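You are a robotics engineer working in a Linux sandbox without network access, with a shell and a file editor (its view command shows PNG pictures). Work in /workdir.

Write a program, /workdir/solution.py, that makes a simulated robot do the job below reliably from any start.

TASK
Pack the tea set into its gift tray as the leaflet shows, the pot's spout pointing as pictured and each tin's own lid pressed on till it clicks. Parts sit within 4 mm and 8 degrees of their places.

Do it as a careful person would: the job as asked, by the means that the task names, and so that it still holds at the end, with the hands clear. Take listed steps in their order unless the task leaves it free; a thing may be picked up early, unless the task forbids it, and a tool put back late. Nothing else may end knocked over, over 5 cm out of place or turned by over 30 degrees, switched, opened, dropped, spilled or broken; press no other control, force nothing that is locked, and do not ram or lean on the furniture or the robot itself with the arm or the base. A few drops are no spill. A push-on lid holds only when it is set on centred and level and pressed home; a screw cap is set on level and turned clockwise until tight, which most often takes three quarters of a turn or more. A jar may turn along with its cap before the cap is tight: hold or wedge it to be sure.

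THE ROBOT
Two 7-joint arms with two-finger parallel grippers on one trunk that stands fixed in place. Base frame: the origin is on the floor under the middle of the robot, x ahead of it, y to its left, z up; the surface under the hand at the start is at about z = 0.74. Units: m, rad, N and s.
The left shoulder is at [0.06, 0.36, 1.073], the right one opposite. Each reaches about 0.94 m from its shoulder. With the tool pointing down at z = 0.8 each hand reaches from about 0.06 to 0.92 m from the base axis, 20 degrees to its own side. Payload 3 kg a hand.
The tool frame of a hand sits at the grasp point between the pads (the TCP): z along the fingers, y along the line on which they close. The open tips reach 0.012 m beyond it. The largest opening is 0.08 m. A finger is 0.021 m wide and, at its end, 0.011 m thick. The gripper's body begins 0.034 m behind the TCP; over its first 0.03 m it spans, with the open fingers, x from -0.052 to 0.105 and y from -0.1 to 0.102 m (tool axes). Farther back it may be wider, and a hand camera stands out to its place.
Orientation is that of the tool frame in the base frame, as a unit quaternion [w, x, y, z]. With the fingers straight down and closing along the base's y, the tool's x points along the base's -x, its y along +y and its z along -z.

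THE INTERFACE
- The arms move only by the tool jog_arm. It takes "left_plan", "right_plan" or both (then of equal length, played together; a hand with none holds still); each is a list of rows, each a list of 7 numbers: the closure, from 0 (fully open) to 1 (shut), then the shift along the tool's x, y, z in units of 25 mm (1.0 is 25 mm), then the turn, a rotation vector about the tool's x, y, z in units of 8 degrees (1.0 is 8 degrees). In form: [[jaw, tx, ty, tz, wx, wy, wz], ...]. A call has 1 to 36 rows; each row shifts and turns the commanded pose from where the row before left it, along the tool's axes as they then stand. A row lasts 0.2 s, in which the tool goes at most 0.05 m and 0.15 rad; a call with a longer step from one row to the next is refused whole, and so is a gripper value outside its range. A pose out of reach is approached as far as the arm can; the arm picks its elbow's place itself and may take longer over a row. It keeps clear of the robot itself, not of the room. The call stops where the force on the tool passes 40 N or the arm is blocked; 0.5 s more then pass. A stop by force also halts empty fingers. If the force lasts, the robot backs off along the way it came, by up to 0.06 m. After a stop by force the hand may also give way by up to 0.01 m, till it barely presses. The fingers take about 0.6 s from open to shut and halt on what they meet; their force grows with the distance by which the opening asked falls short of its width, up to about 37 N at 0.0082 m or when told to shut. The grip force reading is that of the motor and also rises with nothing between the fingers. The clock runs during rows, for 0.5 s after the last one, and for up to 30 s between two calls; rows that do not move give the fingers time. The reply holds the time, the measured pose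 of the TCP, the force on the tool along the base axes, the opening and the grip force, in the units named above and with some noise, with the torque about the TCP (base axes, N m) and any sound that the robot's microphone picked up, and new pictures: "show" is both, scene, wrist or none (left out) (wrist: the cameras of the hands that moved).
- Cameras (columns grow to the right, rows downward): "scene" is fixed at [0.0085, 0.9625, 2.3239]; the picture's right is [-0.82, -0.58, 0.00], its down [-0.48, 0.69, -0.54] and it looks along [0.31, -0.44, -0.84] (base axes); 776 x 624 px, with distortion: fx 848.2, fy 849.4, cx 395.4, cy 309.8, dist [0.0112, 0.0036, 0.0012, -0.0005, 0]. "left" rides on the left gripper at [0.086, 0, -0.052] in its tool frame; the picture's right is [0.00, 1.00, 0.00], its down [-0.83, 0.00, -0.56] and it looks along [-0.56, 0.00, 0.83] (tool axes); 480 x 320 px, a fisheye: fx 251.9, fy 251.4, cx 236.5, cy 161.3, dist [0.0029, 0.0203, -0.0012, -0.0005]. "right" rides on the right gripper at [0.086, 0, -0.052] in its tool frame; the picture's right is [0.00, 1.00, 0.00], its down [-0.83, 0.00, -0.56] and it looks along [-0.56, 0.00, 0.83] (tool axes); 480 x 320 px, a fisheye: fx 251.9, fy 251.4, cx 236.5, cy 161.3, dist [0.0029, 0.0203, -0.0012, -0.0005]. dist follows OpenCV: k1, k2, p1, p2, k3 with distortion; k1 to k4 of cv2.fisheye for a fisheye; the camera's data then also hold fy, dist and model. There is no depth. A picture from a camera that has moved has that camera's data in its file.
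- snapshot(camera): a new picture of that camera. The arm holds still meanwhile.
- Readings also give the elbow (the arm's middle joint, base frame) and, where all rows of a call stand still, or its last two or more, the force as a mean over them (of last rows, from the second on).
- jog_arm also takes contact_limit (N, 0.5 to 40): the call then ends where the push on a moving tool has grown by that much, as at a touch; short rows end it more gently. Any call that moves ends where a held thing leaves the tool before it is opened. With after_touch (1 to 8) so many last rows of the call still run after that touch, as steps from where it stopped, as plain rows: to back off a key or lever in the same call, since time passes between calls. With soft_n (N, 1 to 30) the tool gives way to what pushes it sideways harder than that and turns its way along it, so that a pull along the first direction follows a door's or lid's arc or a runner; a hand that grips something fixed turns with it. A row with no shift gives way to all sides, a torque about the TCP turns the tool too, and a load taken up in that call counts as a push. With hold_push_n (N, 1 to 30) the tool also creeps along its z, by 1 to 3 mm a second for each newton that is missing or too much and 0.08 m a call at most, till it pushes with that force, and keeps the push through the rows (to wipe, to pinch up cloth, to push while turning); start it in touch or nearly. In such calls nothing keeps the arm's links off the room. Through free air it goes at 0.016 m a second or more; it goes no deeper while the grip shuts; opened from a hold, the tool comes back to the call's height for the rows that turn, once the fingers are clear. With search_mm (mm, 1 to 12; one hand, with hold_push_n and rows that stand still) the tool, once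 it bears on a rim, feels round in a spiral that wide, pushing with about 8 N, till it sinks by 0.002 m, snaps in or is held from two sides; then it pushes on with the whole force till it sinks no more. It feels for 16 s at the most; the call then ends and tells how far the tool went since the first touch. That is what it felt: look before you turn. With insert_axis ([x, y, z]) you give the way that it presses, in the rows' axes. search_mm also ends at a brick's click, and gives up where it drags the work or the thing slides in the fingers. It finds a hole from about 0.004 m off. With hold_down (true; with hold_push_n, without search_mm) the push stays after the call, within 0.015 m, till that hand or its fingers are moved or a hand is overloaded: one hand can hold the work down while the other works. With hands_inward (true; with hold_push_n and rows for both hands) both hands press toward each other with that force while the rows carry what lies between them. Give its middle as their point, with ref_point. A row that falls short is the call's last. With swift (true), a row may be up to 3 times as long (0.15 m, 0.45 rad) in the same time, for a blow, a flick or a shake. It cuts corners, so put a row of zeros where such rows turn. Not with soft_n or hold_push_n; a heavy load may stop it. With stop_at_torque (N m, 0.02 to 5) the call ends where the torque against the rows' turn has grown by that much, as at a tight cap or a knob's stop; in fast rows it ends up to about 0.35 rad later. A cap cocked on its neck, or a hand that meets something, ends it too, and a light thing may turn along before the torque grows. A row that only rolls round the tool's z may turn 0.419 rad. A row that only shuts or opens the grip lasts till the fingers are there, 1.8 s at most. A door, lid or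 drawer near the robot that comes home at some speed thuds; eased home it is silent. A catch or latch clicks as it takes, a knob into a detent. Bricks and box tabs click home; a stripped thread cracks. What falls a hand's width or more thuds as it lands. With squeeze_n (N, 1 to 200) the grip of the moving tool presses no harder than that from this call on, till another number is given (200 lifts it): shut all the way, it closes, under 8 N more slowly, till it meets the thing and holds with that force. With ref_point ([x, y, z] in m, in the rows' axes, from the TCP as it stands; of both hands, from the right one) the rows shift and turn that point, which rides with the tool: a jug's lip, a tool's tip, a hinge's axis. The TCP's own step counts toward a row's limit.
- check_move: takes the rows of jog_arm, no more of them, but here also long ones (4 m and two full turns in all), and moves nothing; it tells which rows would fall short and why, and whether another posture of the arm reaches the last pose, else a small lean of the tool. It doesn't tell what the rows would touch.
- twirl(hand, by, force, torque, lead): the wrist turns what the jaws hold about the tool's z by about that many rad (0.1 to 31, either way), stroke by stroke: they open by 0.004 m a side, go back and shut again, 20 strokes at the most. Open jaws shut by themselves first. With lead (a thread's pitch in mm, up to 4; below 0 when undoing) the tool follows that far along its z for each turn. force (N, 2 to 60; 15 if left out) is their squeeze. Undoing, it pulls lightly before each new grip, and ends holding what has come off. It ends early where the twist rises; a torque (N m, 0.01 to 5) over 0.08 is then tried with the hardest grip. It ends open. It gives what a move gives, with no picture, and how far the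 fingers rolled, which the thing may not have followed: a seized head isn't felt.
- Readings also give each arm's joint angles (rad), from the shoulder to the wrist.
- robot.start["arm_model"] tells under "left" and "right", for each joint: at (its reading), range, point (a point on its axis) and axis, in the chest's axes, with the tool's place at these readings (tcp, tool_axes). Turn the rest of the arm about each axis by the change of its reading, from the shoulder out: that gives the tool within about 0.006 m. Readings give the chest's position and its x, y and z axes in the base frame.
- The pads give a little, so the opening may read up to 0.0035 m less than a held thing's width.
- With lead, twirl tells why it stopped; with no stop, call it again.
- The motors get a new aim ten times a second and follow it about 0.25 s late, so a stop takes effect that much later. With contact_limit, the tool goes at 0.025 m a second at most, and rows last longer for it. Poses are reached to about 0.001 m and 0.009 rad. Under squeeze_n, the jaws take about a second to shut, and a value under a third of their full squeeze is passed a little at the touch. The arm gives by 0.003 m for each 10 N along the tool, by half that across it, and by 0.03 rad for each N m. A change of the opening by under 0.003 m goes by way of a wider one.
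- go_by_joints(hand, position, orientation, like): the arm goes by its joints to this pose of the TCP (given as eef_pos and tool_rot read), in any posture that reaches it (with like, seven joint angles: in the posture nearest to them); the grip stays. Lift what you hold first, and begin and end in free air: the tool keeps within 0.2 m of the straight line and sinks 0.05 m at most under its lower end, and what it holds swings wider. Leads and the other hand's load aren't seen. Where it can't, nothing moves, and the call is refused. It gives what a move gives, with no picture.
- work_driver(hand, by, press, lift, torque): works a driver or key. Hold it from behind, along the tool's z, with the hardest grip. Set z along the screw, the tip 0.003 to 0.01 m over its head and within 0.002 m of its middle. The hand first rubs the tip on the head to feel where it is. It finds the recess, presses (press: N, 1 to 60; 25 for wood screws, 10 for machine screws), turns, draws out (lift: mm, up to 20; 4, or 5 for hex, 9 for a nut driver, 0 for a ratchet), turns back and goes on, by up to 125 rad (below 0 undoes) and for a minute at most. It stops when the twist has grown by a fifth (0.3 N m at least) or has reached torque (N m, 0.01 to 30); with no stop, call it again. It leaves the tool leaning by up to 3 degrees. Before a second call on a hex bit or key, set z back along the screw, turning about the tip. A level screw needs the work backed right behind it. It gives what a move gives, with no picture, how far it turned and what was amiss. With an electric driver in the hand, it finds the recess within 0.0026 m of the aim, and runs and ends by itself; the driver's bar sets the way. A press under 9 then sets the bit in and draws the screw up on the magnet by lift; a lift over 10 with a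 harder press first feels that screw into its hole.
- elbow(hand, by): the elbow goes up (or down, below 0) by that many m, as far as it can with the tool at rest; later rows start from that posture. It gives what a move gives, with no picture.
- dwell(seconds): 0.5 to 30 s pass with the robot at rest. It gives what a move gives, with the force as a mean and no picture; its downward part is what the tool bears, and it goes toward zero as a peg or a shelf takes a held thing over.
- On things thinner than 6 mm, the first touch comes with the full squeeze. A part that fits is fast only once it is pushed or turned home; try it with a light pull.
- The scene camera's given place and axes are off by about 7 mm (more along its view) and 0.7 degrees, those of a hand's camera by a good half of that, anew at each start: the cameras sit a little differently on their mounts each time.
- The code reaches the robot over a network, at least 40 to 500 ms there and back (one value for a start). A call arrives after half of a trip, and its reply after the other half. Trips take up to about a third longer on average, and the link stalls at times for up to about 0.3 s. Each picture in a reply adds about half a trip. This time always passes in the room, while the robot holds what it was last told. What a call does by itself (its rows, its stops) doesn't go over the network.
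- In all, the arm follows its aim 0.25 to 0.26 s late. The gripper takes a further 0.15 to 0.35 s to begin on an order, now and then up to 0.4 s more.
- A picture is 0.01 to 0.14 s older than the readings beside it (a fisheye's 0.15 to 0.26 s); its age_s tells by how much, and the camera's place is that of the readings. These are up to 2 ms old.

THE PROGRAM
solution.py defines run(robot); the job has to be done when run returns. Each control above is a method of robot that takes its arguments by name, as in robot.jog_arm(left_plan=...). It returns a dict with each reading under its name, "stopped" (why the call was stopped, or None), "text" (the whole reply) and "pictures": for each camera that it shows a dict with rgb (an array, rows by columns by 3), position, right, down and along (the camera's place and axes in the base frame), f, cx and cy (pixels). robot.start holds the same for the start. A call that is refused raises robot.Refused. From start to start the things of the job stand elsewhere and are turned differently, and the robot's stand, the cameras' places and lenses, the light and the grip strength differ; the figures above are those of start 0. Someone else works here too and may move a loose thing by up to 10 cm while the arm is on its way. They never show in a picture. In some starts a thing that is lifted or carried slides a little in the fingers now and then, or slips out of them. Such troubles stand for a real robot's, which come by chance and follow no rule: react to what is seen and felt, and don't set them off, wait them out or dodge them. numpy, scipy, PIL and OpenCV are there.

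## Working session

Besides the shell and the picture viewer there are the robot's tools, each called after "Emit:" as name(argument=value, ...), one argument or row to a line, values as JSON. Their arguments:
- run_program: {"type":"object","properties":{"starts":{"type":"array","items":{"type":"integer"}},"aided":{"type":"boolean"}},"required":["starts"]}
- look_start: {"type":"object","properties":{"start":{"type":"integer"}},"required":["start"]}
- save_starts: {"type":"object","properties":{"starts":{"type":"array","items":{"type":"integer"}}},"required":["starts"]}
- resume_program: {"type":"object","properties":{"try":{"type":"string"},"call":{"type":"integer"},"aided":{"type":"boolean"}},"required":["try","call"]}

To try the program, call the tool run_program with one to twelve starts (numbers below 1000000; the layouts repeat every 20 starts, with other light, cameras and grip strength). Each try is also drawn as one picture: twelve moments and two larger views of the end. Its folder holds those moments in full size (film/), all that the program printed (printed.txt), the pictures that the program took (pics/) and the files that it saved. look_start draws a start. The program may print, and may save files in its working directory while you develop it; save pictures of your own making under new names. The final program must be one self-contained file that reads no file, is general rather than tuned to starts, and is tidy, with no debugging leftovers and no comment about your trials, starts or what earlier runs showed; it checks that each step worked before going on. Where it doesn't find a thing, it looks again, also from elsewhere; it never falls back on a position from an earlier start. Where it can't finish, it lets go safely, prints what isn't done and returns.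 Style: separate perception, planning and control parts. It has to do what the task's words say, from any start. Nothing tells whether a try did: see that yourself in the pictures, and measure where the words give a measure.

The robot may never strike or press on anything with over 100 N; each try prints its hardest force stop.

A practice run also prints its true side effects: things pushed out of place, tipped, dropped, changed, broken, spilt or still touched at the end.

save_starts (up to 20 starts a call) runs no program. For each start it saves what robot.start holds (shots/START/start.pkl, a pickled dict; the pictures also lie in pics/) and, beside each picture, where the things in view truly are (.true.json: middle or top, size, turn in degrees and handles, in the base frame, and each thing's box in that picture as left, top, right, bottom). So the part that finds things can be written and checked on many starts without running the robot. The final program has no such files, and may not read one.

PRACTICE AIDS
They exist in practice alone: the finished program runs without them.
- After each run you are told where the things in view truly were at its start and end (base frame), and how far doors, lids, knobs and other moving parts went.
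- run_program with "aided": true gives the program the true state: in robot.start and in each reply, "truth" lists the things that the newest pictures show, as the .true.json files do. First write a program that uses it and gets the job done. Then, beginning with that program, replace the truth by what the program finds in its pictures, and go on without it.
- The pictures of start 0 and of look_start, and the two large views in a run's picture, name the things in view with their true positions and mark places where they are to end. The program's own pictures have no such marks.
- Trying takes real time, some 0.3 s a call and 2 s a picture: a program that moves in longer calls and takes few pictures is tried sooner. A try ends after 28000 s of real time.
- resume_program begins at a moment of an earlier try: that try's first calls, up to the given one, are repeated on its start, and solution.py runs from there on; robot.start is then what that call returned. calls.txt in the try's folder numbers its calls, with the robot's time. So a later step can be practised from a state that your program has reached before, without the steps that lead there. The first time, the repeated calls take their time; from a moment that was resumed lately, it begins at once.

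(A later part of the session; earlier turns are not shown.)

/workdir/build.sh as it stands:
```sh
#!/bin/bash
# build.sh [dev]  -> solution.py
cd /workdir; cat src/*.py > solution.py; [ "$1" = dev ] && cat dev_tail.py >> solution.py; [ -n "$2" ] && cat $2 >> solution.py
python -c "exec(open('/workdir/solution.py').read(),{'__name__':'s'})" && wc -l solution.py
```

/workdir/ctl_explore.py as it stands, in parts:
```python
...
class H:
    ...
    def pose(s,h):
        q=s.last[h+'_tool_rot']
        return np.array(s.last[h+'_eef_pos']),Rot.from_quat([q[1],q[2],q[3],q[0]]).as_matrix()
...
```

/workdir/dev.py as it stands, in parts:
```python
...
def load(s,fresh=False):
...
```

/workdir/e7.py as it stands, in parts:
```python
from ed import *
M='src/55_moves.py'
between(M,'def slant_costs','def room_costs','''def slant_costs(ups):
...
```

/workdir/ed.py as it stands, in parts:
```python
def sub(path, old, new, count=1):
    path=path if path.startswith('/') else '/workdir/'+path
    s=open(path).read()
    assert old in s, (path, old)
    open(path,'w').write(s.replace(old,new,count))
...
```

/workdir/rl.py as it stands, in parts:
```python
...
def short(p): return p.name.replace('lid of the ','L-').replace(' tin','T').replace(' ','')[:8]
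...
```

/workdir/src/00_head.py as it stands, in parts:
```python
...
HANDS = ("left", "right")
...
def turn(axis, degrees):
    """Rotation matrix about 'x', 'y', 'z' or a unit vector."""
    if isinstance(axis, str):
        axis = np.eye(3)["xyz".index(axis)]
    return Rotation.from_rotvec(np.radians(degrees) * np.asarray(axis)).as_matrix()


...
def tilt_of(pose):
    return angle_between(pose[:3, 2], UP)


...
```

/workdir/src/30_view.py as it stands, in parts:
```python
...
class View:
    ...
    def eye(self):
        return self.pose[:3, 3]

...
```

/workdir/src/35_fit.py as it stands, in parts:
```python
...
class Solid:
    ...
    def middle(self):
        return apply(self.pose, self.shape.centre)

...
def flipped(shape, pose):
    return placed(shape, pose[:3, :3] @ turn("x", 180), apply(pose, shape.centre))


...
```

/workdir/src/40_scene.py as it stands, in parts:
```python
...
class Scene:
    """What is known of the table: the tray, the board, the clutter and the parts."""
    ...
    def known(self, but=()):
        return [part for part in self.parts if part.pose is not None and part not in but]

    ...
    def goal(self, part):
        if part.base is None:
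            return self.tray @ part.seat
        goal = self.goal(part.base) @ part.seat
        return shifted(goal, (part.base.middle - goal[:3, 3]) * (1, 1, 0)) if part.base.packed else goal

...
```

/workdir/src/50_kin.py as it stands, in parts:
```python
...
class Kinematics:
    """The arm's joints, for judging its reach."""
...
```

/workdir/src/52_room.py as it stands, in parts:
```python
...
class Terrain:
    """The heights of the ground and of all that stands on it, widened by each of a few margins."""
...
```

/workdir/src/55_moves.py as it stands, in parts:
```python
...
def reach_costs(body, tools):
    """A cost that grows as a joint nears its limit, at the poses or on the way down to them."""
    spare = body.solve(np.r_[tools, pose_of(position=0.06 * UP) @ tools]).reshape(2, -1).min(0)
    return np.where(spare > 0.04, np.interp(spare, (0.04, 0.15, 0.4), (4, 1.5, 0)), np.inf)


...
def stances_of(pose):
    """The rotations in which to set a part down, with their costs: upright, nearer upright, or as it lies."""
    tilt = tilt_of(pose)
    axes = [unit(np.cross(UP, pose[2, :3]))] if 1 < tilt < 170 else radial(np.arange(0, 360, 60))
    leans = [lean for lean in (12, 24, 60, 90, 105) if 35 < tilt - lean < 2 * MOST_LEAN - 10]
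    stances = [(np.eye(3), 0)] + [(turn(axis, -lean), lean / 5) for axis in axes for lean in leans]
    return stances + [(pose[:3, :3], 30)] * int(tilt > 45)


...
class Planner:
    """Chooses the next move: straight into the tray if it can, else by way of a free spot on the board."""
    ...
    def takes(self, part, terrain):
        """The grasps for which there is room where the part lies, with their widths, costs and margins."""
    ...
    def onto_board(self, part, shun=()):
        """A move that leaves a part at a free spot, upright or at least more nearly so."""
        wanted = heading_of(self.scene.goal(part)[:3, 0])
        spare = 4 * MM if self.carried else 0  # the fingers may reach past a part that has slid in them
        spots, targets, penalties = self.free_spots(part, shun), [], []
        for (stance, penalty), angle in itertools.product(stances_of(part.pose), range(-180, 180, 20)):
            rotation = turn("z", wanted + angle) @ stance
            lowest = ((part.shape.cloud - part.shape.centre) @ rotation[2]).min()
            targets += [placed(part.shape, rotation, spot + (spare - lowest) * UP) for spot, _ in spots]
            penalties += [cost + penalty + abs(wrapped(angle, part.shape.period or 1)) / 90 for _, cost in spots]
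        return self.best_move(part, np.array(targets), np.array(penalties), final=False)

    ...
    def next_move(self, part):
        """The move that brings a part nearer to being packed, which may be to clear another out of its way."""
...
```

```bash
cd /workdir; cat src/40_scene.py src/25_set.py src/00_head.py
```

```text
# ======================================================================================
# Perception: the scene as a whole
# ======================================================================================

def overlapping(a, b):
    """Whether two solids claim the same room."""
    if np.linalg.norm(a.middle - b.middle) > a.shape.reach + b.shape.reach:
        return False
    shares = []
    for one, other in ((a, b), (b, a)):
        hull = other.shape.hull
        local = apply(inverse(other.pose), one.cloud[:200])
        shares.append(((local @ hull[:, :3].T + hull[:, 3]).max(1) < 0).mean())
    return max(shares) > 0.15


class Scene:
    """What is known of the table: the tray, the board, the clutter and the parts."""

    SURE, CLEAR, LIKELY = 0.66, 0.58, 0.40  # scores

    def __init__(self, tray):
        self.tray = tray
        self.parts = leaflet_parts()
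        self.board, self.board_half = tray, TRAY_HALF
        self.plan = Plan(tray[:3, 3] + (0.12, 0, 0), np.array([0.45, 0.75]), 2 * MM)
        self.colourful = np.zeros(self.plan.shape, bool)
        self.leaflet = np.zeros(self.plan.shape, bool)

    @property
    def board_top(self):
        return self.tray[2, 3] - TRAY_THICKNESS

    @property
    def table_top(self):
        return self.board_top - BOARD_THICKNESS

    def known(self, but=()):
        return [part for part in self.parts if part.pose is not None and part not in but]

    def missing(self):
        return [part for part in self.parts if part.pose is None]

    def around(self, point, but=(), radius=0.13):
        return [part for part in self.known(but) if np.linalg.norm(part.middle[:2] - point[:2]) < radius]

    def goal(self, part):
        if part.base is None:
            return self.tray @ part.seat
        goal = self.goal(part.base) @ part.seat
        return shifted(goal, (part.base.middle - goal[:3, 3]) * (1, 1, 0)) if part.base.packed else goal

    def seated(self, part, pose):
        """Whether a part at that pose sits in its place, with room to spare within the task's bounds."""
        miss = inverse(self.goal(part)) @ pose
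        turned = abs(wrapped(heading_of(miss[:3, 0]), part.shape.period)) if part.shape.period else 0
        shift = apply(miss, part.shape.centre) - part.shape.centre
        return np.hypot(*shift[:2]) < 3.6 * MM and abs(shift[2]) < 3 * MM and tilt_of(miss) < 6 and turned < 6

    def join(self, lid):
        """From its click on, a lid and its base are one part."""
        lid.base.shape, lid.packed = lid.joined, True
        self.parts.remove(lid)

    def unpack(self, part):
        for other in self.parts:
            other.packed &= part not in (other, other.base)

    def astray(self, part):
        """Whether a part is neither packed nor nearly in its place."""
        return not part.packed and np.linalg.norm((self.goal(part) - part.pose)[:3, 3]) > 6 * MM

    def on_tray(self, part):
        return bool(within(self.tray, TRAY_HALF, part.middle))

    def ground(self, points):
        """The height of the table, the board or the tray's top under each point."""
        return np.where(within(self.tray, TRAY_HALF, points), self.tray[2, 3],
                        np.where(within(self.board, self.board_half, points), self.board_top, self.table_top))

    def floors(self, place, but=()):
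        """The heights at which a part may rest near a place: on the ground, in a pocket or on a packed part."""
        floors = [float(self.ground(place))]
        for other in self.parts:
            if other.base is None and np.linalg.norm(self.goal(other)[:2, 3] - place[:2]) < 0.018:
                taken = other.packed and other not in but
                floors.append(other.cloud[:, 2].max() - 6.5 * MM if taken else self.goal(other)[2, 3])
        return floors

    def footing(self, cloud):
        """A factor that falls from 1 as points sink deeper into the ground than anything could."""
        lowest = np.min([self.ground(cloud + 6 * MM * side) for side in radial(np.arange(0, 360, 90))], axis=0)
        sunk = lowest - POCKET_DEPTH * within(self.tray, TRAY_HALF, cloud) - cloud[:, 2]
        return np.interp(sunk.max(), (3.5 * MM, 8 * MM), (1, 0.5))

    def squared(self, part):
        """The pose in which a part would stand squarely on the nearest floor, or None if it is far from that."""
        floor = min(self.floors(part.middle, but=[part]), key=lambda floor: abs(floor - part.pose[2, 3]))
        if tilt_of(part.pose) < 10 and abs(floor - part.pose[2, 3]) < 5 * MM:
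            return pose_of(swing(part.pose[:3, 2], UP) @ part.pose[:3, :3], (*part.middle[:2], floor))
        return None

    def clutter(self):
        """The heights of the other things on the table, taken to rise steeply from their outlines."""
        heights = 0
        for mask, highest in ((self.colourful, 0.04), (self.leaflet, 0.26)):
            depth = cv2.distanceTransform(mask.astype(np.uint8), cv2.DIST_L2, 3) * self.plan.cell
            heights = np.maximum(heights, mask * np.minimum(4 * MM + 1.5 * depth, highest))
        return heights

    def find_board(self, views):
        plan = Plan(self.tray[:3, 3], np.array([0.36, 0.63]), 3 * MM)
        colours, _ = colour_map(plan, views, self.board_top, ["board"])
        grey = cv2.morphologyEx((colours[0] > 0.4).astype(np.uint8), cv2.MORPH_OPEN, np.ones((5, 5)))
        labels, _ = ndimage.label(grey | within(self.tray, TRAY_HALF + 0.015, plan.xy))
        board = labels == labels[plan.index(self.tray[:3, 3])]
        (x, y), size, heading = cv2.minAreaRect(plan.xy[board].astype(np.float32))
        self.board = pose_of(turn("z", heading), (x, y, self.board_top))
        self.board_half = np.array(size) / 2 + plan.cell / 2

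    def find_leaflet(self, views):
        """Takes the large patch behind the board that is not the table's wood for the standing leaflet."""
        colours, weight = colour_map(self.plan, views, self.table_top, ["wood"])
        behind = (within(shifted(self.tray, self.tray[:3, 1] * 0.5), (0.35, 0.35), self.plan.xy)
                  & ~within(self.board, self.board_half + 0.06, self.plan.xy))
        patch = ndimage.binary_opening(behind & ((weight < 0.1) | (colours[0] < 0.4)), np.ones((15, 15)))
        self.leaflet = ndimage.binary_fill_holes(patch)

    def map_clutter(self, views):
        """Marks what is colourful and no known part, wherever the views show the table well."""
        masks = []
        for view in views:
            mask = np.ones(view.clear.shape, np.uint8)
            for solid in self.known():
                outline = cv2.convexHull(view.project(solid.cloud[:300]).astype(np.int32))
                cv2.fillConvexPoly(mask, outline, 0)
                cv2.polylines(mask, [outline], True, 0, int(7 * view.focal[0] * MM / (view.eye - solid.middle)[2]))
            masks.append(mask)
        dull = ("board", "wood", "black", "brown", "cream", "white", "steel")
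        colours, weight = colour_map(self.plan, views, self.table_top + 5 * MM, dull, masks)
        seen = weight > 0.25
        colourful = ndimage.binary_opening(seen & (colours.sum(0) < 0.5), np.ones((3, 3)))
        self.colourful = np.where(seen, colourful, self.colourful) & ~within(self.tray, TRAY_HALF + 0.025, self.plan.xy)
        for part in self.known():
            self.colourful[self.plan.index(part.cloud)] = False

    def track_tray(self, views):
        """Updates the poses of the tray and all that is packed in it; tells whether it is about where it was."""
        tray, share = fit_tray(views, self.tray, (10, 7, 5, 3, 2, 2), self.known(), firmness=100)
        if share > 0.45:
            self.move_tray(tray)
        return share > 0.45

    def move_tray(self, tray):
        for part in self.parts:
            if part.packed:
                part.pose = tray @ inverse(self.tray) @ part.pose
        self.tray = tray

    def leads(self, views, centre, half_size, count):
        """The shapes of the missing parts, each with the free places in a region where its colours gather."""
        plan = Plan(centre, np.broadcast_to(half_size, 2), 3 * MM)
        colours, _ = colour_map(plan, views, self.board_top + 0.016)
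        leads = []
        for shape in dict.fromkeys(part.shape for part in self.missing()):
            places = [place for place in likely_places(shape, plan, colours, 4 * count)
                      if not self.around(place, radius=0.016) and not self.leaflet[self.plan.index(place)]]
            leads += [(shape, place) for place in places[:count]]
        return leads

    def hiders(self, point, but=()):
        return [*self.around(point, but), Felt(self.tray)]

    def fit_upright(self, shape, place, views):
        ground = float(self.ground(place))
        views = best_views(views, np.r_[place[:2], ground + 0.015], 4)
        if not views:
            return Solid(shape)
        return resolve(shape, place, views, ground, "upright", self.hiders(place), self.footing)

    def examine(self, shape, place, views, but=()):
        """The best pose of a shape near a place, whether it stands, leans or lies there."""
        floors, others = self.floors(place, but), self.hiders(place, but)

        def in_stance(stance):
            return best_of([resolve(shape, place, views, floor, stance, others, self.footing) for floor in floors])

        best = in_stance("upright")
        for stance, needed in (("leaning", 0.25 < best.score < 0.9), ("lying", best.score < self.SURE)):
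            fit = in_stance(stance) if needed else best
            if fit.score > best.score + 0.02 and tilt_of(fit.pose) > 6:
                best = fit
        return best

    def refit(self, part, pose, views, prior):
        """A part fitted anew, from a pose that is nearly right."""
        others = self.hiders(part.middle, but=[part])
        pose = fit_shape(part.shape, pose, views, (4, 3, 2, 1.5, 1.5), prior, others)
        pose = with_labels(part.shape, pose, views, others)
        return Solid(part.shape, pose, agreement(part.shape, pose, views, others))

    def refit_standing(self, part, views, shift):
        """The same on the premise that it stands squarely, within about that shift (mm) of its known place."""
        pose = self.squared(part)
        if pose is None:
            return Solid(part.shape)
        return self.refit(part, pose, views, leeway(part.shape, pose, (shift, shift, 0.1), 0.1))

    def remeasure(self, part, views):
        """A part that has hardly moved, taken to stand squarely unless it clearly fits better otherwise."""
        square = self.refit_standing(part, views, 5)
        if square.pose is not None and any(lid.packed and lid.base is part for lid in self.parts):
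            return square  # under its lid, a pot hardly shows a tilt; the lid does
        loose = self.refit(part, part.pose, views, leeway(part.shape, part.pose, 5, 6))
        return loose if square.pose is None or loose.score > square.score + 0.05 else square

    def review(self, part, views, thorough):
        """Updates a part's pose from close views, or forgets it if they show that it has gone."""
        views = best_views(views, part.middle, 3)
        if len(views) < 2 and not thorough:
            return
        fit = self.remeasure(part, views)
        if thorough or fit.score < self.LIKELY:
            fresh = self.examine(part.shape, part.middle, views, but=[part])
            swung = 0 if fresh.pose is None else angle_between(fresh.pose[:3, 2], fit.pose[:3, 2])
            if part.clicks and swung > 90:  # a tin's lid looks much the same from either side
                fresh.pose = flipped(part.shape, fresh.pose)
            if fresh.score > fit.score + 0.08 * (swung > 6):
                fit = fresh
        part.pose, part.score = fit.pose if fit.score > 0.8 * self.LIKELY else None, fit.score
        if part.packed and (part.pose is None or not self.seated(part, part.pose)):
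            self.unpack(part)

    def shows(self, view, part):
        """How well one view bears a part's pose out."""
        return agreement(part.shape, part.pose, [view], self.hiders(part.middle, but=[part]))

    def fit_held(self, part, view):
        """The pose of a part in the fingers: much as it was gripped, or else slid down or swung between the pads."""
        shape, others = part.shape, self.around(part.middle, but=[part])
        closing = view.tool[:3, 1]
        level = unit(np.cross(closing, UP))
        firm = fit_shape(shape, part.pose, [view], (2, 2, 1.5, 1.5),
                         leeway(shape, part.pose, (0.5, 0.7, 0.4), (0.6, 1.3), view.tool[:3, :3], spin=3.5), others)
        axes = np.c_[level, closing, np.cross(level, closing)]
        slid = fit_shape(shape, firm, [view], (8, 6, 4, 3, 2, 1.5),
                         leeway(shape, firm, (0.5, 0.2, 6), (0.7, 15), axes, spin=1), others)
        return best_of([Solid(shape, pose, trust * agreement(shape, pose, [view], others))
                        for pose, trust in ((firm, 1.0), (slid, 0.85))])

    def assign(self, fits, least):
        """Gives the best of the fits to missing parts of their shapes; only a lid and its base may share room."""
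        for fit in sorted(fits, key=lambda fit: -fit.score):
            twins = [part for part in self.missing() if part.shape is fit.shape]
            if twins and fit.score > least:
                part = min(twins, key=lambda part: np.linalg.norm(self.goal(part)[:3, 3] - fit.middle))
                touched = [other for other in self.known() if overlapping(fit, other)]
                if all(fit.score > self.CLEAR and (other is part.base or other.base is part) for other in touched):
                    part.pose, part.score = fit.pose, fit.score


def radial(degrees):
    angles = np.radians(degrees)
    return np.stack([np.cos(angles), np.sin(angles), 0 * angles], -1)


TIN_RADIUS, NECK_RADIUS = 18.4, 16.8  # mm
LABEL_SPAN = 41  # degrees to either side of the tin's y axis


def tin_shape(colour, closed=False):
    """A coloured can with a bare neck and two opposite labels, which have the colour of the neck."""
    neck = [(colour, [(NECK_RADIUS, 35.2)]), ("steel", [(NECK_RADIUS, 43), (16.2, 44), (0, 44)])]
    lid = [(colour, [(TIN_RADIUS, 36), (18.6, 49), (17.6, 49.9), (0, 50)])]
    body = lathe((colour, [(0, 0), (17.7, 0), (TIN_RADIUS, 0.7), (TIN_RADIUS, 35)]), *(lid if closed else neck))
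    x, y, z = np.moveaxis(body.points, -1, 0)
    body.materials[(abs(y) > abs(x) * 1.1) & (z > 13) & (z < 31.5)] = "steel"
    ring = radial(np.arange(0, 360, 5))
    sides = np.repeat(radial(np.array([90, 90, 270, 270]) + LABEL_SPAN * np.array([-1, 1, -1, 1])), 7, axis=0)
    away = np.cross(UP, sides) * np.repeat([-1, 1, -1, 1], 7)[:, None]
    seams = [Seam(TIN_RADIUS * sides + np.tile(np.linspace(15, 29.5, 7), 4)[:, None] * UP, sides, away, "steel")]
    if not closed:
        seams.append(Seam(NECK_RADIUS * ring + 35.2 * UP, ring + UP, np.tile(UP, (len(ring), 1)), colour))
    return Shape([body], grips=[(28, 5), (31, 0), (28, 8), (14, 7)], period=180, seams=seams, is_tin=True)


def tin_lid_shape(colour):
    body = lathe((colour, [(0, 12.5), (17.2, 12.5), (17.2, 0), (18.4, 0), (18.6, 13), (17.6, 13.9), (0, 14)]))
    return Shape([body], grips=[(8, 7), (9, 9), (5, 8), (3, 9)])


def cup_shape(colour):
    body = lathe((colour, [(0, 0), (11.2, 0), (12.3, 3), (15.3, 7), (18.9, 13), (20.9, 22), (21.7, 26), (23.1, 31),
                           (23.1, 32.3), (20.7, 32.9), (19.9, 31.3), (18, 22), (16.5, 13), (11, 6), (0, 4.5)]))
    return Shape([body], grips=[(30, 1), (27, 5), (22, 6)])


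def pot_shape():
    body = lathe(("clay", [(0, 0), (16.4, 0), (20.9, 5), (25, 12), (27.3, 20), (26.6, 29), (23.1, 36.7), (16.9, 42.4),
                           (15.4, 42.4)]), ("hollow", [(15.4, 40), (25, 24), (14, 3), (0, 3)]))
    spout = tube("clay", [(27, 20.2, 4.9), (36.8, 26.4, 4.5), (40.6, 34, 3.7), (46.4, 40.4, 2.9)], 180)
    handle = tube("clay", [(25, 34.5, 2.5), (35, 34.4, 2.5), (42.6, 32, 2.5), (44.6, 26.5, 2.5), (41.5, 21.9, 2.5),
                           (35, 19.1, 2.5), (27, 17.5, 2.5)])
    return Shape([body, spout, handle], grips=[(24, 4)], period=360)


def pot_lid_shape():
    body = lathe(("clay", [(0, 0), (12.3, 0), (13.3, 1), (13.3, 7), (19, 7), (19.1, 8.6), (12.9, 11.1), (5.2, 13.6),
                           (5.3, 17), (5.7, 22.4), (3.7, 23.5), (0, 24.8)]))
    return Shape([body], grips=[(19, 9), (21, 9), (8, 8)])


def jug_shape():
    body = lathe(("cream", [(0, 0), (16.1, 0), (18.7, 5), (21.5, 13), (22.9, 23), (21.4, 33), (19.9, 42), (21.1, 50.7),
                            (20.5, 51.7), (18.7, 51.7), (18.1, 50.7), (17.8, 44), (20, 22), (13, 4), (0, 3)]), sides=72)
    return Shape([with_lip(body, start=42, reach=3.7, width=17)], grips=[(26, 5), (32, 4)], period=360)


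def tortoise_shape():
    body = lathe(("brown", [(0, 0), (18.2, 0), (18.2, 13.2), (9, 13.2), (9, 17.3), (13.5, 17.3), (13.5, 21), (11.1, 26),
                            (6.3, 30), (0, 31.7)]))
    head = tube("brown", [(11, 18.7, 4), (17.7, 24.4, 2.9)], -90)
    legs = [tube("brown", [(10, 17.1, 2.4), (17.2, 13.7, 2.4)], heading) for heading in (43, 137, -43, -137)]
    return Shape([body, head, *legs], grips=[(20, 8), (21, 9), (8, 8)], period=360)


def scoop_shape():
    half = [(4.3, 0), (9.8, 3.5), (12, 8), (12.9, 12.6), (10.1, 12.6), (9.3, 8), (7.5, 4.5), (3, 2.5)]
    body = channel("bamboo", [(0, 0), *half, *[(-y, z) for y, z in reversed(half)], (0, 0)], 108)
    return Shape([body], grips=[(11.5, 7), (6, 8)], period=180)

"""Packs the tea set into its gift tray in the order and the arrangement of the leaflet.

Perception  fits solid models of the tray and the parts to the pictures of the hand cameras.
Planning    picks a hand and a grasp that clear the surroundings at both ends of a move.
Control     carries the moves out and checks each of them by sight and by touch.

Lengths are in metres unless a name or a comment says mm. Poses are 4x4 matrices in the base frame.
"""
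import itertools
from collections import Counter
from contextlib import suppress
from dataclasses import dataclass, field
from functools import cached_property

import cv2
import numpy as np
from scipy import ndimage
from scipy.linalg import block_diag
from scipy.spatial import ConvexHull
from scipy.spatial.transform import Rotation

MM = 1e-3
UP = np.array([0.0, 0.0, 1.0])
HANDS = ("left", "right")


# ======================================================================================
# Geometry
# ======================================================================================

def unit(v):
    return v / (np.linalg.norm(v, axis=-1, keepdims=True) + 1e-12)


def turn(axis, degrees):
    """Rotation matrix about 'x', 'y', 'z' or a unit vector."""
    if isinstance(axis, str):
        axis = np.eye(3)["xyz".index(axis)]
    return Rotation.from_rotvec(np.radians(degrees) * np.asarray(axis)).as_matrix()


def pose_of(rotation=np.eye(3), position=(0, 0, 0)):
    pose = np.eye(4)
    pose[:3, :3], pose[:3, 3] = rotation, position
    return pose


def inverse(pose):
    return pose_of(pose[:3, :3].T, -pose[:3, :3].T @ pose[:3, 3])


def apply(pose, points):
    return points @ pose[:3, :3].T + pose[:3, 3]


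def shifted(pose, by):
    return pose_of(pose[:3, :3], pose[:3, 3] + by)


def nudged(pose, step, pivot):
    """The pose shifted by step[:3] and turned by the rotation vector step[3:] about the pivot."""
    rotation = Rotation.from_rotvec(step[3:]).as_matrix()
    return pose_of(rotation @ pose[:3, :3], pivot + step[:3] + rotation @ (pose[:3, 3] - pivot))


def angle_between(a, b):
    return np.degrees(np.arccos(np.clip(unit(a) @ unit(b), -1, 1)))


def tilt_of(pose):
    return angle_between(pose[:3, 2], UP)


def heading_of(vector):
    return np.degrees(np.arctan2(vector[..., 1], vector[..., 0]))


def wrapped(degrees, period=360.0):
    return (degrees + period / 2) % period - period / 2


def swing(a, b):
    """The smallest rotation that takes direction a to direction b."""
    axis = np.cross(a, b)
    if np.linalg.norm(axis) < 1e-9:
        axis = np.cross(a, [0.6, 0.8, 0.0])
    return turn(unit(axis), angle_between(a, b))
```

```bash
cd /workdir; cat t11.py; cp -r src src_bak5; time python t11.py 0
```

```text
from rl import *
import sys
for s in map(int,sys.argv[1:]):
    tray,b,bh,c,l,P,start=pickle.load(open(f'cache/plan{s}.pkl','rb')); sc=Scene(tray); sc.board,sc.board_half,sc.colourful,sc.leaflet=b,bh,c,l
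    for p,a in zip(sc.parts,P): p.pose=a
    for p in sc.parts[:6]: p.pose=sc.goal(p); p.packed=True
    pl=Planner(sc,{h:Kinematics(start,h) for h in HANDS})
    for p in sc.parts[6:9]:
        if p.pose is None: continue
        p.pose=flipped(p.shape,p.pose); out=[]
        for k in range(6):
            m=pl.next_move(p)
            if m is None: out.append('NONE'); break
            a,b=m.part.pose@inverse(m.held),m.target@inverse(m.held); la,lb=[np.sign(x[2,0])*(180-tilt_of(x)) for x in(a,b)]
            out.append('%s:%s(%.0f>%.0f)t%.0f>%.0f h%s'%(short(m.part),m.hand[0],la,lb,tilt_of(m.part.pose),tilt_of(m.target),mm(inverse(m.held)[2,3]))); pl.hand=m.hand; m.part.pose=m.target
            if m.final: break
            t=tilt_of(m.target)
            if 50<t<120:
                R=turn(unit(np.cross(UP,m.target[:3,2])),90-t)@m.target[:3,:3]; m.part.pose=placed(p.shape,R,np.r_[m.part.middle[:2],sc.board_top+.0186])
        p.pose=sc.goal(p); p.packed=True; print(s,' '.join(out),flush=True)
0 L-redT:r(-30>60)t180>90 h(-4.8) L-redT:r(45>-33)t90>12 h(12.9) L-redT:r(12>0)t12>0 h(15.0)
0 L-greenT:r(-35>55)t180>90 h(-4.4) L-greenT:r(55>-35)t90>0 h(16.4)
0 L-blackT:r(-0>-0)t180>180 h(-0.0) L-blackT:r(-0>-0)t180>180 h(-0.0) L-blackT:r(-0>-0)t180>180 h(-0.0) L-blackT:r(-0>-0)t180>180 h(-0.0) L-blackT:r(-0>-0)t180>180 h(-0.0) L-blackT:r(-0>-0)t180>180 h(-0.0)
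real	0m11.647s
user	0m11.252s
sys	0m0.388s
```

```bash
cd /workdir; cat > t12.py <<'EOF'
from rl import *
s=0
tray,b,bh,c,l,P,start=pickle.load(open(f'cache/plan{s}.pkl','rb')); sc=Scene(tray); sc.board,sc.board_half,sc.colourful,sc.leaflet=b,bh,c,l
for p,a in zip(sc.parts,P): p.pose=a
for p in sc.parts[:8]: p.pose=sc.goal(p); p.packed=True
pl=Planner(sc,{h:Kinematics(start,h) for h in HANDS})
p=sc.parts[8]; p.pose=flipped(p.shape,p.pose)
print('tray',tray[:3,3], [(short(q),q.middle[:2].round(2)) for q in sc.parts[8:]])
for k in range(3):
    t=Terrain(sc,sc.known(but=[p])); g,w,c,r=pl.takes(p,t); tools=p.pose@g
    lean=np.array([180-tilt_of(x) for x in tools])
    print(k,p.middle.round(3),len(g),np.histogram(lean,[0,5,15,25,35,45,55,65])[0], [np.isfinite(reach_costs(pl.bodies[h],tools[lean>25])).sum() for h in HANDS if (lean>25).any()])
    m=pl.next_move(p); print('  ->',m.target[:3,3].round(3),tilt_of(m.target)); p.pose=m.target; pl.hand=m.hand
EOF
python t12.py; cat src/52_room.py
```

```text
tray [0.49 0.16 0.77] [('L-blackT', array([ 0.54, -0.13])), ('scoop', array([0.69, 0.11])), ('tortoise', array([0.52, 0.48])), ('cup1(gre', array([0.7 , 0.42])), ('cup2(whi', array([0.41, 0.55])), ('cup3(blu', array([0.66, 0.51])), ('cup4(blu', array([0.5 , 0.55])), ('cup5(whi', array([0.45, 0.45])), ('cup6(gre', array([0.53, 0.41]))]
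0 [ 0.54 -0.13  0.76] 904 [210 305 214 103  41  31   0] [np.int64(115), np.int64(124)]
  -> [ 0.56 -0.12  0.77] 179.99525174026368
1 [ 0.56 -0.12  0.76] 776 [172 258 188  90  36  32   0] [np.int64(98), np.int64(110)]
  -> [ 0.56 -0.12  0.77] 179.99525174018692
2 [ 0.56 -0.12  0.76] 775 [164 260 190  91  38  32   0] [np.int64(100), np.int64(110)]
  -> [ 0.56 -0.12  0.77] 179.99525174026368


# ======================================================================================
# Planning: room for the hand
# ======================================================================================

def skin(boxes, spacing):
    """Points all over the surfaces of boxes."""
    points = []
    for low, high in boxes:
        axes = [np.linspace(a, b, 1 + int(np.ceil((b - a) / spacing))) for a, b in zip(low, high)]
        grid = np.stack(np.meshgrid(*axes), -1).reshape(-1, 3)
        points.append(grid[(np.isclose(grid, low) | np.isclose(grid, high)).any(1)])
    return np.concatenate(points).astype(np.float32)


PALM_SKIN = np.r_[skin(PALM_BOXES[[0, 3, 4]], 12 * MM), skin(PALM_BOXES[1:3], 18 * MM)]
FINGER_SKIN = skin(finger_boxes(0), 5.5 * MM)
FINGER_SIDES = np.repeat([1, -1], len(FINGER_SKIN) // 2)[:, None] * np.float32([0, 0.5, 0])


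def hand_points(tools, openings):
    """Points on the fingers and on the rest of the hand, for each of a number of tool poses."""
    tools = np.asarray(tools, np.float32)
    fingers = FINGER_SKIN + np.float32(openings).reshape(-1, 1, 1) * FINGER_SIDES
    return [points @ tools[:, :3, :3].transpose(0, 2, 1) + tools[:, None, :3, 3] for points in (fingers, PALM_SKIN)]


class Terrain:
    """The heights of the ground and of all that stands on it, widened by each of a few margins."""

    MARGINS = (2, 4, 6, 10, 20)  # mm

    def __init__(self, scene, solids):
        self.plan = scene.plan
        heights = (scene.ground(self.plan.xy) + scene.clutter()).astype(np.float32)
        for solid in solids:
            points = apply(solid.pose, solid.shape.points)
            np.maximum.at(heights, self.plan.index(points), points[:, 2])
        self.heights = {}
        for margin in self.MARGINS:
            size = 1 + 2 * round(margin * MM / self.plan.cell)
            self.heights[margin] = cv2.dilate(heights, cv2.getStructuringElement(cv2.MORPH_ELLIPSE, (size, size)))

    def headroom(self, points, margin):
        """The least height of each set of points over whatever lies within the margin of them."""
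        return (points[..., 2] - self.heights[margin][self.plan.index(points)]).min(-1)

    def room(self, tools, openings):
        """For each tool pose, the widest margin (mm) that the fingers keep to their sides; 0 if the hand touches."""
        room = np.zeros(len(tools))
        for first in range(0, len(tools), 500):
            batch = slice(first, first + 500)
            fingers, palm = hand_points(tools[batch], openings[batch])
            clear = self.headroom(palm, 6) > 3 * MM
            for margin in self.MARGINS[:-1]:
                clear &= self.headroom(fingers, margin) > MM
                room[batch][clear] = margin
        return room

    def rise(self, tools, opening, load=None, margin=20, clearance=12 * MM):
        """How far each tool pose must rise for the hand, and the points that it holds, to pass over everything."""
        points = hand_points(tools, opening)
        if load is not None:
            points.append(np.array([apply(tool, load) for tool in tools]))
        return clearance - np.min([self.headroom(group, margin) for group in points], axis=0)

    def route(self, body, start, goal, opening, load=None):
        """The legs of a way from start to goal: straight up, across above everything, and straight down."""
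        way = np.array([start, *body.glide(start, goal, fine=True)])
        cruise = (way[:, 2, 3] + self.rise(way, opening, load)).max()
        first, last = (shifted(pose, UP * max(cruise - pose[2, 3], 0)) for pose in (start, goal))
        return [first], body.glide(first, last), [goal]
```

```bash
cd /workdir; cat ed.py; python - <<'EOF'
from ed import *
sub('src/55_moves.py','''    """The rotations in which to set a part down, with their costs: upright, nearer upright, or as it lies."""''','''    """The rotations in which to set a part down, with their costs: upright, or at least more nearly so."""''')
sub('src/55_moves.py','''    stances = [(np.eye(3), 0)] + [(turn(axis, -lean), lean / 5) for axis in axes for lean in leans]
    return stances + [(pose[:3, :3], 30)] * int(tilt > 45)
''','''    return [(np.eye(3), 0)] + [(turn(axis, -lean), lean / 5) for axis in axes for lean in leans]
''')
sub('src/55_moves.py','''        """A move that leaves a part at a free spot, upright or at least more nearly so."""
        wanted''','''        """A move that leaves a part at a free spot: more nearly upright if it can, else as it lies."""
        move = self.to_free_spot(part, stances_of(part.pose), shun)
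        if move is None and tilt_of(part.pose) > 45:
            return self.to_free_spot(part, [(part.pose[:3, :3], 0)], [*shun, part.middle])
        return move

    def to_free_spot(self, part, stances, shun):
        wanted''')
sub('src/55_moves.py','itertools.product(stances_of(part.pose), range','itertools.product(stances, range')
EOF
./build.sh dev; time python t11.py 0 1 2 5 9 12
```

```text
def sub(path, old, new, count=1):
    path=path if path.startswith('/') else '/workdir/'+path
    s=open(path).read()
    assert old in s, (path, old)
    open(path,'w').write(s.replace(old,new,count))
def between(path, a, b, new):
    path=path if path.startswith('/') else '/workdir/'+path
    s=open(path).read(); i=s.index(a); j=s.index(b,i) if b else len(s)
    open(path,'w').write(s[:i]+new+s[j:])
2538 solution.py
0 L-redT:r(-30>60)t180>90 h(-4.8) L-redT:r(45>-33)t90>12 h(12.9) L-redT:r(12>0)t12>0 h(15.0)
0 L-greenT:r(-35>55)t180>90 h(-4.4) L-greenT:r(55>-35)t90>0 h(16.4)
0 L-blackT:r(50>-40)t180>90 h(-2.8) L-blackT:r(55>-35)t90>0 h(16.4)
1 L-redT:r(-35>55)t180>90 h(-4.4) L-redT:l(50>-40)t90>0 h(13.4)
1 L-greenT:r(-3>55)t163>105 h(1.4) L-greenT:r(40>-38)t90>12 h(14.8) L-greenT:r(12>0)t12>0 h(15.0)
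1 L-blackT:r(-20>55)t180>105 h(-5.5) L-blackT:l(55>-35)t90>0 h(16.4)
2 L-redT:r(-35>55)t180>90 h(-1.6) L-redT:r(55>-35)t90>0 h(13.7)
2 L-greenT:r(-35>55)t180>90 h(-4.4) L-greenT:l(50>-40)t90>0 h(13.4)
2 L-blackT:r(-30>60)t180>90 h(-4.8) L-blackT:r(55>-35)t90>0 h(16.4)
5 L-redT:r(-35>55)t180>90 h(-4.4) L-redT:l(-15>51)t90>24 h(9.8) L-redT:l(-14>10)t24>0 h(14.9)
5 L-greenT:l(-35>55)t180>90 h(-4.4) L-greenT:l(55>-35)t90>0 h(13.7)
5 L-blackT:r(-30>60)t180>90 h(-4.8) L-blackT:r(55>-35)t90>0 h(16.4)
9 L-redT:r(-30>60)t180>90 h(-4.8) L-redT:l(-20>46)t90>24 h(10.4) L-redT:r(14>-10)t24>0 h(14.9)
9 L-greenT:r(-35>55)t180>90 h(-4.4) L-greenT:r(50>-40)t90>0 h(15.9)
9 L-blackT:r(-30>60)t180>90 h(-4.8) L-blackT:r(55>-35)t90>0 h(13.7)
12 L-redT:l(-30>60)t180>90 h(-4.8) L-redT:l(30>-36)t90>24 h(11.5) L-redT:l(24>0)t24>0 h(15.0)
12 L-greenT:r(-30>60)t180>90 h(-4.8) L-greenT:l(45>-45)t90>0 h(12.9)
12 L-blackT:r(-35>55)t180>90 h(-4.4) L-blackT:l(-30>60)t90>0 h(11.5)
real	0m31.054s
user	0m30.150s
sys	0m0.900s
```

Emit:
run_program(
  starts=[200,201,203,204,205,206,207,208,210,211,214,216],
  aided=true,
)

```text
start 200: the program ran to its end; ended at 965 s after 586 calls; force stops 6, the hardest at 60 N; side effects: none; picture: runs/013_start200/film.png
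truly, at the start (base frame, m): green tasting cup middle [0.704, 0.416, 0.769], turned -173.0 degrees; white tasting cup middle [0.407, 0.551, 0.769], turned -54.0 degrees; blue tasting cup middle [0.661, 0.514, 0.769], turned -26.0 degrees; blue tasting cup middle [0.502, 0.552, 0.769], turned 169.0 degrees; white tasting cup middle [0.446, 0.452, 0.769], turned 158.0 degrees; green tasting cup middle [0.529, 0.406, 0.769], turned 156.0 degrees; small clay pot middle [0.396, -0.211, 0.774], turned 50.0 degrees; small clay pot lid middle [0.709, 0.204, 0.764], turned -5.0 degrees; cream sharing jug middle [0.749, 0.534, 0.766], turned -127.0 degrees; small red tin middle [0.753, -0.211, 0.759], turned 91.0 degrees; small green tin middle [0.694, -0.114, 0.774], turned 150.0 degrees; small black tin middle [0.543, -0.283, 0.762], turned -68.0 degrees; bamboo leaf scoop middle [0.688, 0.111, 0.759], turned -91.0 degrees; clay tortoise middle [0.516, 0.484, 0.768], turned 176.0 degrees; red tin lid middle [0.675, -0.036, 0.759], turned -147.0 degrees; green tin lid middle [0.64, -0.194, 0.759], turned 29.0 degrees
truly, at the end (base frame, m): green tasting cup middle [0.704, 0.416, 0.769], turned -173.0 degrees; white tasting cup middle [0.407, 0.551, 0.769], turned -54.0 degrees; blue tasting cup middle [0.661, 0.514, 0.769], turned -26.0 degrees; blue tasting cup middle [0.502, 0.552, 0.769], turned 169.0 degrees; white tasting cup middle [0.447, 0.453, 0.769], turned 157.0 degrees; green tasting cup middle [0.559, 0.429, 0.77], turned 101.0 degrees; small clay pot middle [0.471, 0.348, 0.781], turned -103.0 degrees; small clay pot lid middle [0.47, 0.348, 0.808], turned -22.0 degrees; cream sharing jug middle [0.467, 0.256, 0.785], turned -96.0 degrees; small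 red tin middle [0.462, 0.191, 0.781], turned 76.0 degrees; small green tin middle [0.457, 0.139, 0.781], turned 72.0 degrees; small black tin middle [0.451, 0.087, 0.781], turned -102.0 degrees; bamboo leaf scoop middle [0.386, 0.142, 0.772], turned -96.0 degrees; clay tortoise middle [0.396, 0.253, 0.775], turned -91.0 degrees; red tin lid middle [0.462, 0.191, 0.802], turned -162.0 degrees; green tin lid middle [0.457, 0.139, 0.802], turned -49.0 degrees
Setback: the right hand fell short of its aim
Setback: the left hand fell short of its aim
Setback: the left hand fell short of its aim
Setback: the cup 1 (green) does not go down into its place
Setback: the cup 1 (green) does not go down into its place
Setback: stopped in row 18 (left hand): the force on the tool passed its limit at 45 N (the readings are from after the stop)
Setback: stopped in row 18 (left hand): the force on the tool passed its limit at 40 N (the readings are from after the stop)
Setback: stopped in row 10 (left hand): the force on the tool passed its limit at 40 N (the readings are from after the stop)
Setback: stopped in row 14 (left hand): the force on the tool passed its limit at 40 N (the readings are from after the stop)
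Setback: stopped in row 14 (left hand): the force on the tool passed its limit at 40 N (the readings are from after the stop)
Setback: stopped in row 11 (left hand): the force on the tool passed its limit at 60 N (the readings are from after the stop)
Setback: stopped in row 13 (left hand): the arm was blocked (forearm on something outside)
Setback: stopped in row 11 (left hand): the arm was blocked (forearm on something outside)
Setback: stopped in row 7 (left hand): the arm was blocked (forearm on something outside)
Setback: stopped in row 6 (left hand): the arm was blocked (forearm on something outside)
Setback: stopped in row 6 (left hand): the arm was blocked (forearm on something outside)
Setback: stopped in row 5 (left hand): the arm was blocked
ish
    self.rig.park(hand)
    ~~~~~~~~~~~~~^^^^^^
  File "solution.py", line 1901, in park
    arm.follow(*self.route(arm.body.rest, move), settle=0)
    ~~~~~~~~~~^^^^^^^^^^^^^^^^^^^^^^^^^^^^^^^^^^^^^^^^^^^^
  File "solution.py", line 1814, in follow
    leg, here = self._rows(path, stride, here), path[-1]
                ~~~~~~~~~~^^^^^^^^^^^^^^^^^^^^
  File "solution.py", line 1779, in _rows
    spin = Rotation.from_matrix(rotation.T @ goal[:3, :3]).as_rotvec()
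           ~~~~~~~~~~~~~~~~~~~~^^^^^^^^^^^^^^^^^^^^^^^^^^^
  File "scipy/spatial/transform/_rotation.pyx", line 1143, in scipy.spatial.transform._rotation.Rotation.from_matrix
ValueError: Non-positive determinant (left-handed or null coordinate frame) in rotation matrix 0: [[ 3.17698935e-76 -7.12568772e-76  1.18289310e-75]
 [-7.12568772e-76  1.59822461e-75 -2.65311775e-75]
 [ 1.18289310e-75 -2.65311775e-75  4.40428321e-75]].

1246 end: cpu 87 s, 109 views

start 201: the program ran to its end; ended at 734 s after 428 calls; force stops 0; side effects: gs tin red lid is still touched; picture: runs/013_start201/film.png
truly, at the start (base frame, m): green tasting cup middle [0.508, 0.236, 0.769], turned 104.0 degrees; white tasting cup middle [0.414, 0.351, 0.769], turned -170.0 degrees; blue tasting cup middle [0.663, 0.094, 0.769], turned -136.0 degrees; blue tasting cup middle [0.735, 0.411, 0.758], turned -86.0 degrees; white tasting cup middle [0.391, 0.254, 0.769], turned -80.0 degrees; green tasting cup middle [0.578, 0.257, 0.769], turned -88.0 degrees; small clay pot middle [0.421, -0.264, 0.774], turned 160.0 degrees; small clay pot lid middle [0.709, -0.136, 0.764], turned -78.0 degrees; cream sharing jug middle [0.653, 0.254, 0.778], turned 81.0 degrees; small red tin middle [0.568, -0.284, 0.774], turned -105.0 degrees; small green tin middle [0.691, -0.254, 0.774], turned -11.0 degrees; small black tin middle [0.687, -0.429, 0.767], turned -95.0 degrees; bamboo leaf scoop middle [0.696, -0.039, 0.759], turned -117.0 degrees; clay tortoise middle [0.7, 0.328, 0.768], turned -111.0 degrees; red tin lid middle [0.663, -0.359, 0.759], turned 146.0 degrees; green tin lid middle [0.543, -0.42, 0.753], turned 130.0 degrees
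truly, at the end (base frame, m): green tasting cup middle [0.51, 0.245, 0.769], turned 104.0 degrees; white tasting cup middle [0.414, 0.351, 0.769], turned -170.0 degrees; blue tasting cup middle [0.663, 0.094, 0.769], turned -136.0 degrees; blue tasting cup middle [0.735, 0.411, 0.758], turned -86.0 degrees; white tasting cup middle [0.391, 0.254, 0.769], turned -80.0 degrees; small clay pot middle [0.56, 0.146, 0.781], turned -94.0 degrees; small clay pot lid middle [0.561, 0.146, 0.808], turned -82.0 degrees; cream sharing jug middle [0.562, 0.053, 0.785], turned -91.0 degrees; small red tin middle [0.556, -0.01, 0.781], turned -94.0 degrees; small green tin middle [0.552, -0.063, 0.781], turned -94.0 degrees; small black tin middle [0.549, -0.114, 0.781], turned -96.0 degrees; bamboo leaf scoop middle [0.696, -0.039, 0.759], turned -117.0 degrees; red tin lid middle [0.555, -0.011, 0.82], turned 68.0 degrees; green tin lid middle [0.543, -0.42, 0.753], turned 130.0 degrees; grey work board middle [0.535, 0.005, 0.746], turned -90.0 degrees; lined gift tray middle [0.496, 0.036, 0.762], turned -94.0 degrees
FLIP TEST lid of the red tin
Setback: stopped in row 13 (left hand): the held thing left the tool
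Setback: the left hand fell short of its aim
lambda self,*a,**k:f(old,self,*a,**k))
                                                               ~^^^^^^^^^^^^^^^^^
  File "solution.py", line 2455, in _
    ok=old(self,path)
  File "solution.py", line 1803, in can_follow
    rows = self._rows(path, stride=1.0, swivel=1.0) + self._still(1)
           ~~~~~~~~~~^^^^^^^^^^^^^^^^^^^^^^^^^^^^^^
  File "solution.py", line 1779, in _rows
    spin = Rotation.from_matrix(rotation.T @ goal[:3, :3]).as_rotvec()
           ~~~~~~~~~~~~~~~~~~~~^^^^^^^^^^^^^^^^^^^^^^^^^^^
  File "scipy/spatial/transform/_rotation.pyx", line 1143, in scipy.spatial.transform._rotation.Rotation.from_matrix
ValueError: Non-positive determinant (left-handed or null coordinate frame) in rotation matrix 0: [[ 2.30431532e-135 -1.06591188e-135  3.41972851e-135]
 [-1.06591188e-135  4.93061055e-136 -1.58187086e-135]
 [ 3.41972851e-135 -1.58187086e-135  5.07506200e-135]].

 949 end: cpu 75 s, 96 views

start 203: the program ran to its end; ended at 4023 s after 6065 calls; force stops 45, the hardest at 65 N; side effects: none; picture: runs/013_start203/film.png
truly, at the start (base frame, m): green tasting cup middle [0.397, 0.287, 0.769], turned -99.0 degrees; white tasting cup middle [0.269, 0.444, 0.769], turned -132.0 degrees; blue tasting cup middle [0.53, 0.333, 0.769], turned 130.0 degrees; blue tasting cup middle [0.445, 0.373, 0.769], turned 179.0 degrees; white tasting cup middle [0.315, 0.333, 0.769], turned -90.0 degrees; green tasting cup middle [0.513, 0.41, 0.769], turned -90.0 degrees; small clay pot middle [0.341, -0.385, 0.766], turned 31.0 degrees; small clay pot lid middle [0.576, -0.125, 0.764], turned -74.0 degrees; cream sharing jug middle [0.608, 0.386, 0.778], turned -159.0 degrees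; small red tin middle [0.559, -0.028, 0.774], turned 97.0 degrees; small green tin middle [0.492, -0.379, 0.762], turned -146.0 degrees; small black tin middle [0.348, -0.257, 0.774], turned -81.0 degrees; bamboo leaf scoop middle [0.579, 0.083, 0.759], turned 44.0 degrees; clay tortoise middle [0.594, 0.238, 0.768], turned 171.0 degrees; red tin lid middle [0.571, -0.283, 0.759], turned 8.0 degrees; green tin lid middle [0.585, -0.207, 0.759], turned -53.0 degrees
truly, at the end (base frame, m): green tasting cup middle [0.402, 0.276, 0.77], turned -88.0 degrees; white tasting cup middle [0.269, 0.444, 0.769], turned -132.0 degrees; blue tasting cup middle [0.53, 0.333, 0.769], turned 130.0 degrees; blue tasting cup middle [0.445, 0.373, 0.769], turned 179.0 degrees; white tasting cup middle [0.399, 0.09, 0.776], turned -150.0 degrees; green tasting cup middle [0.413, 0.142, 0.78], turned -133.0 degrees; small clay pot middle [0.529, 0.091, 0.781], turned -110.0 degrees; small clay pot lid middle [0.529, 0.091, 0.808], turned -93.0 degrees; cream sharing jug middle [0.52, 0.0, 0.789], turned -25.0 degrees; small red tin middle [0.512, -0.065, 0.785], turned -56.0 degrees; small green tin middle [0.496, -0.114, 0.781], turned -89.0 degrees; small black tin middle [0.486, -0.166, 0.781], turned -100.0 degrees; bamboo leaf scoop middle [0.429, -0.105, 0.772], turned 79.0 degrees; clay tortoise middle [0.447, 0.002, 0.775], turned -89.0 degrees; red tin lid middle [0.531, -0.064, 0.793], turned -99.0 degrees; green tin lid middle [0.496, -0.114, 0.802], turned -52.0 degrees
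ort of its aim
Setback: the left hand fell short of its aim
Setback: the left hand fell short of its aim
Setback: the left hand fell short of its aim
Setback: the left hand fell short of its aim
Setback: the left hand fell short of its aim
Setback: the left hand fell short of its aim
Setback: the left hand fell short of its aim
Setback: the left hand fell short of its aim
Setback: the left hand fell short of its aim
Setback: the left hand fell short of its aim
Setback: the left hand fell short of its aim
Setback: the left hand fell short of its aim
Setback: the left hand fell short of its aim
Setback: the left hand fell short of its aim
Setback: the left hand fell short of its aim
Setback: the left hand fell short of its aim
Setback: the left hand fell short of its aim
Setback: the left hand fell short of its aim
Setback: the left hand fell short of its aim
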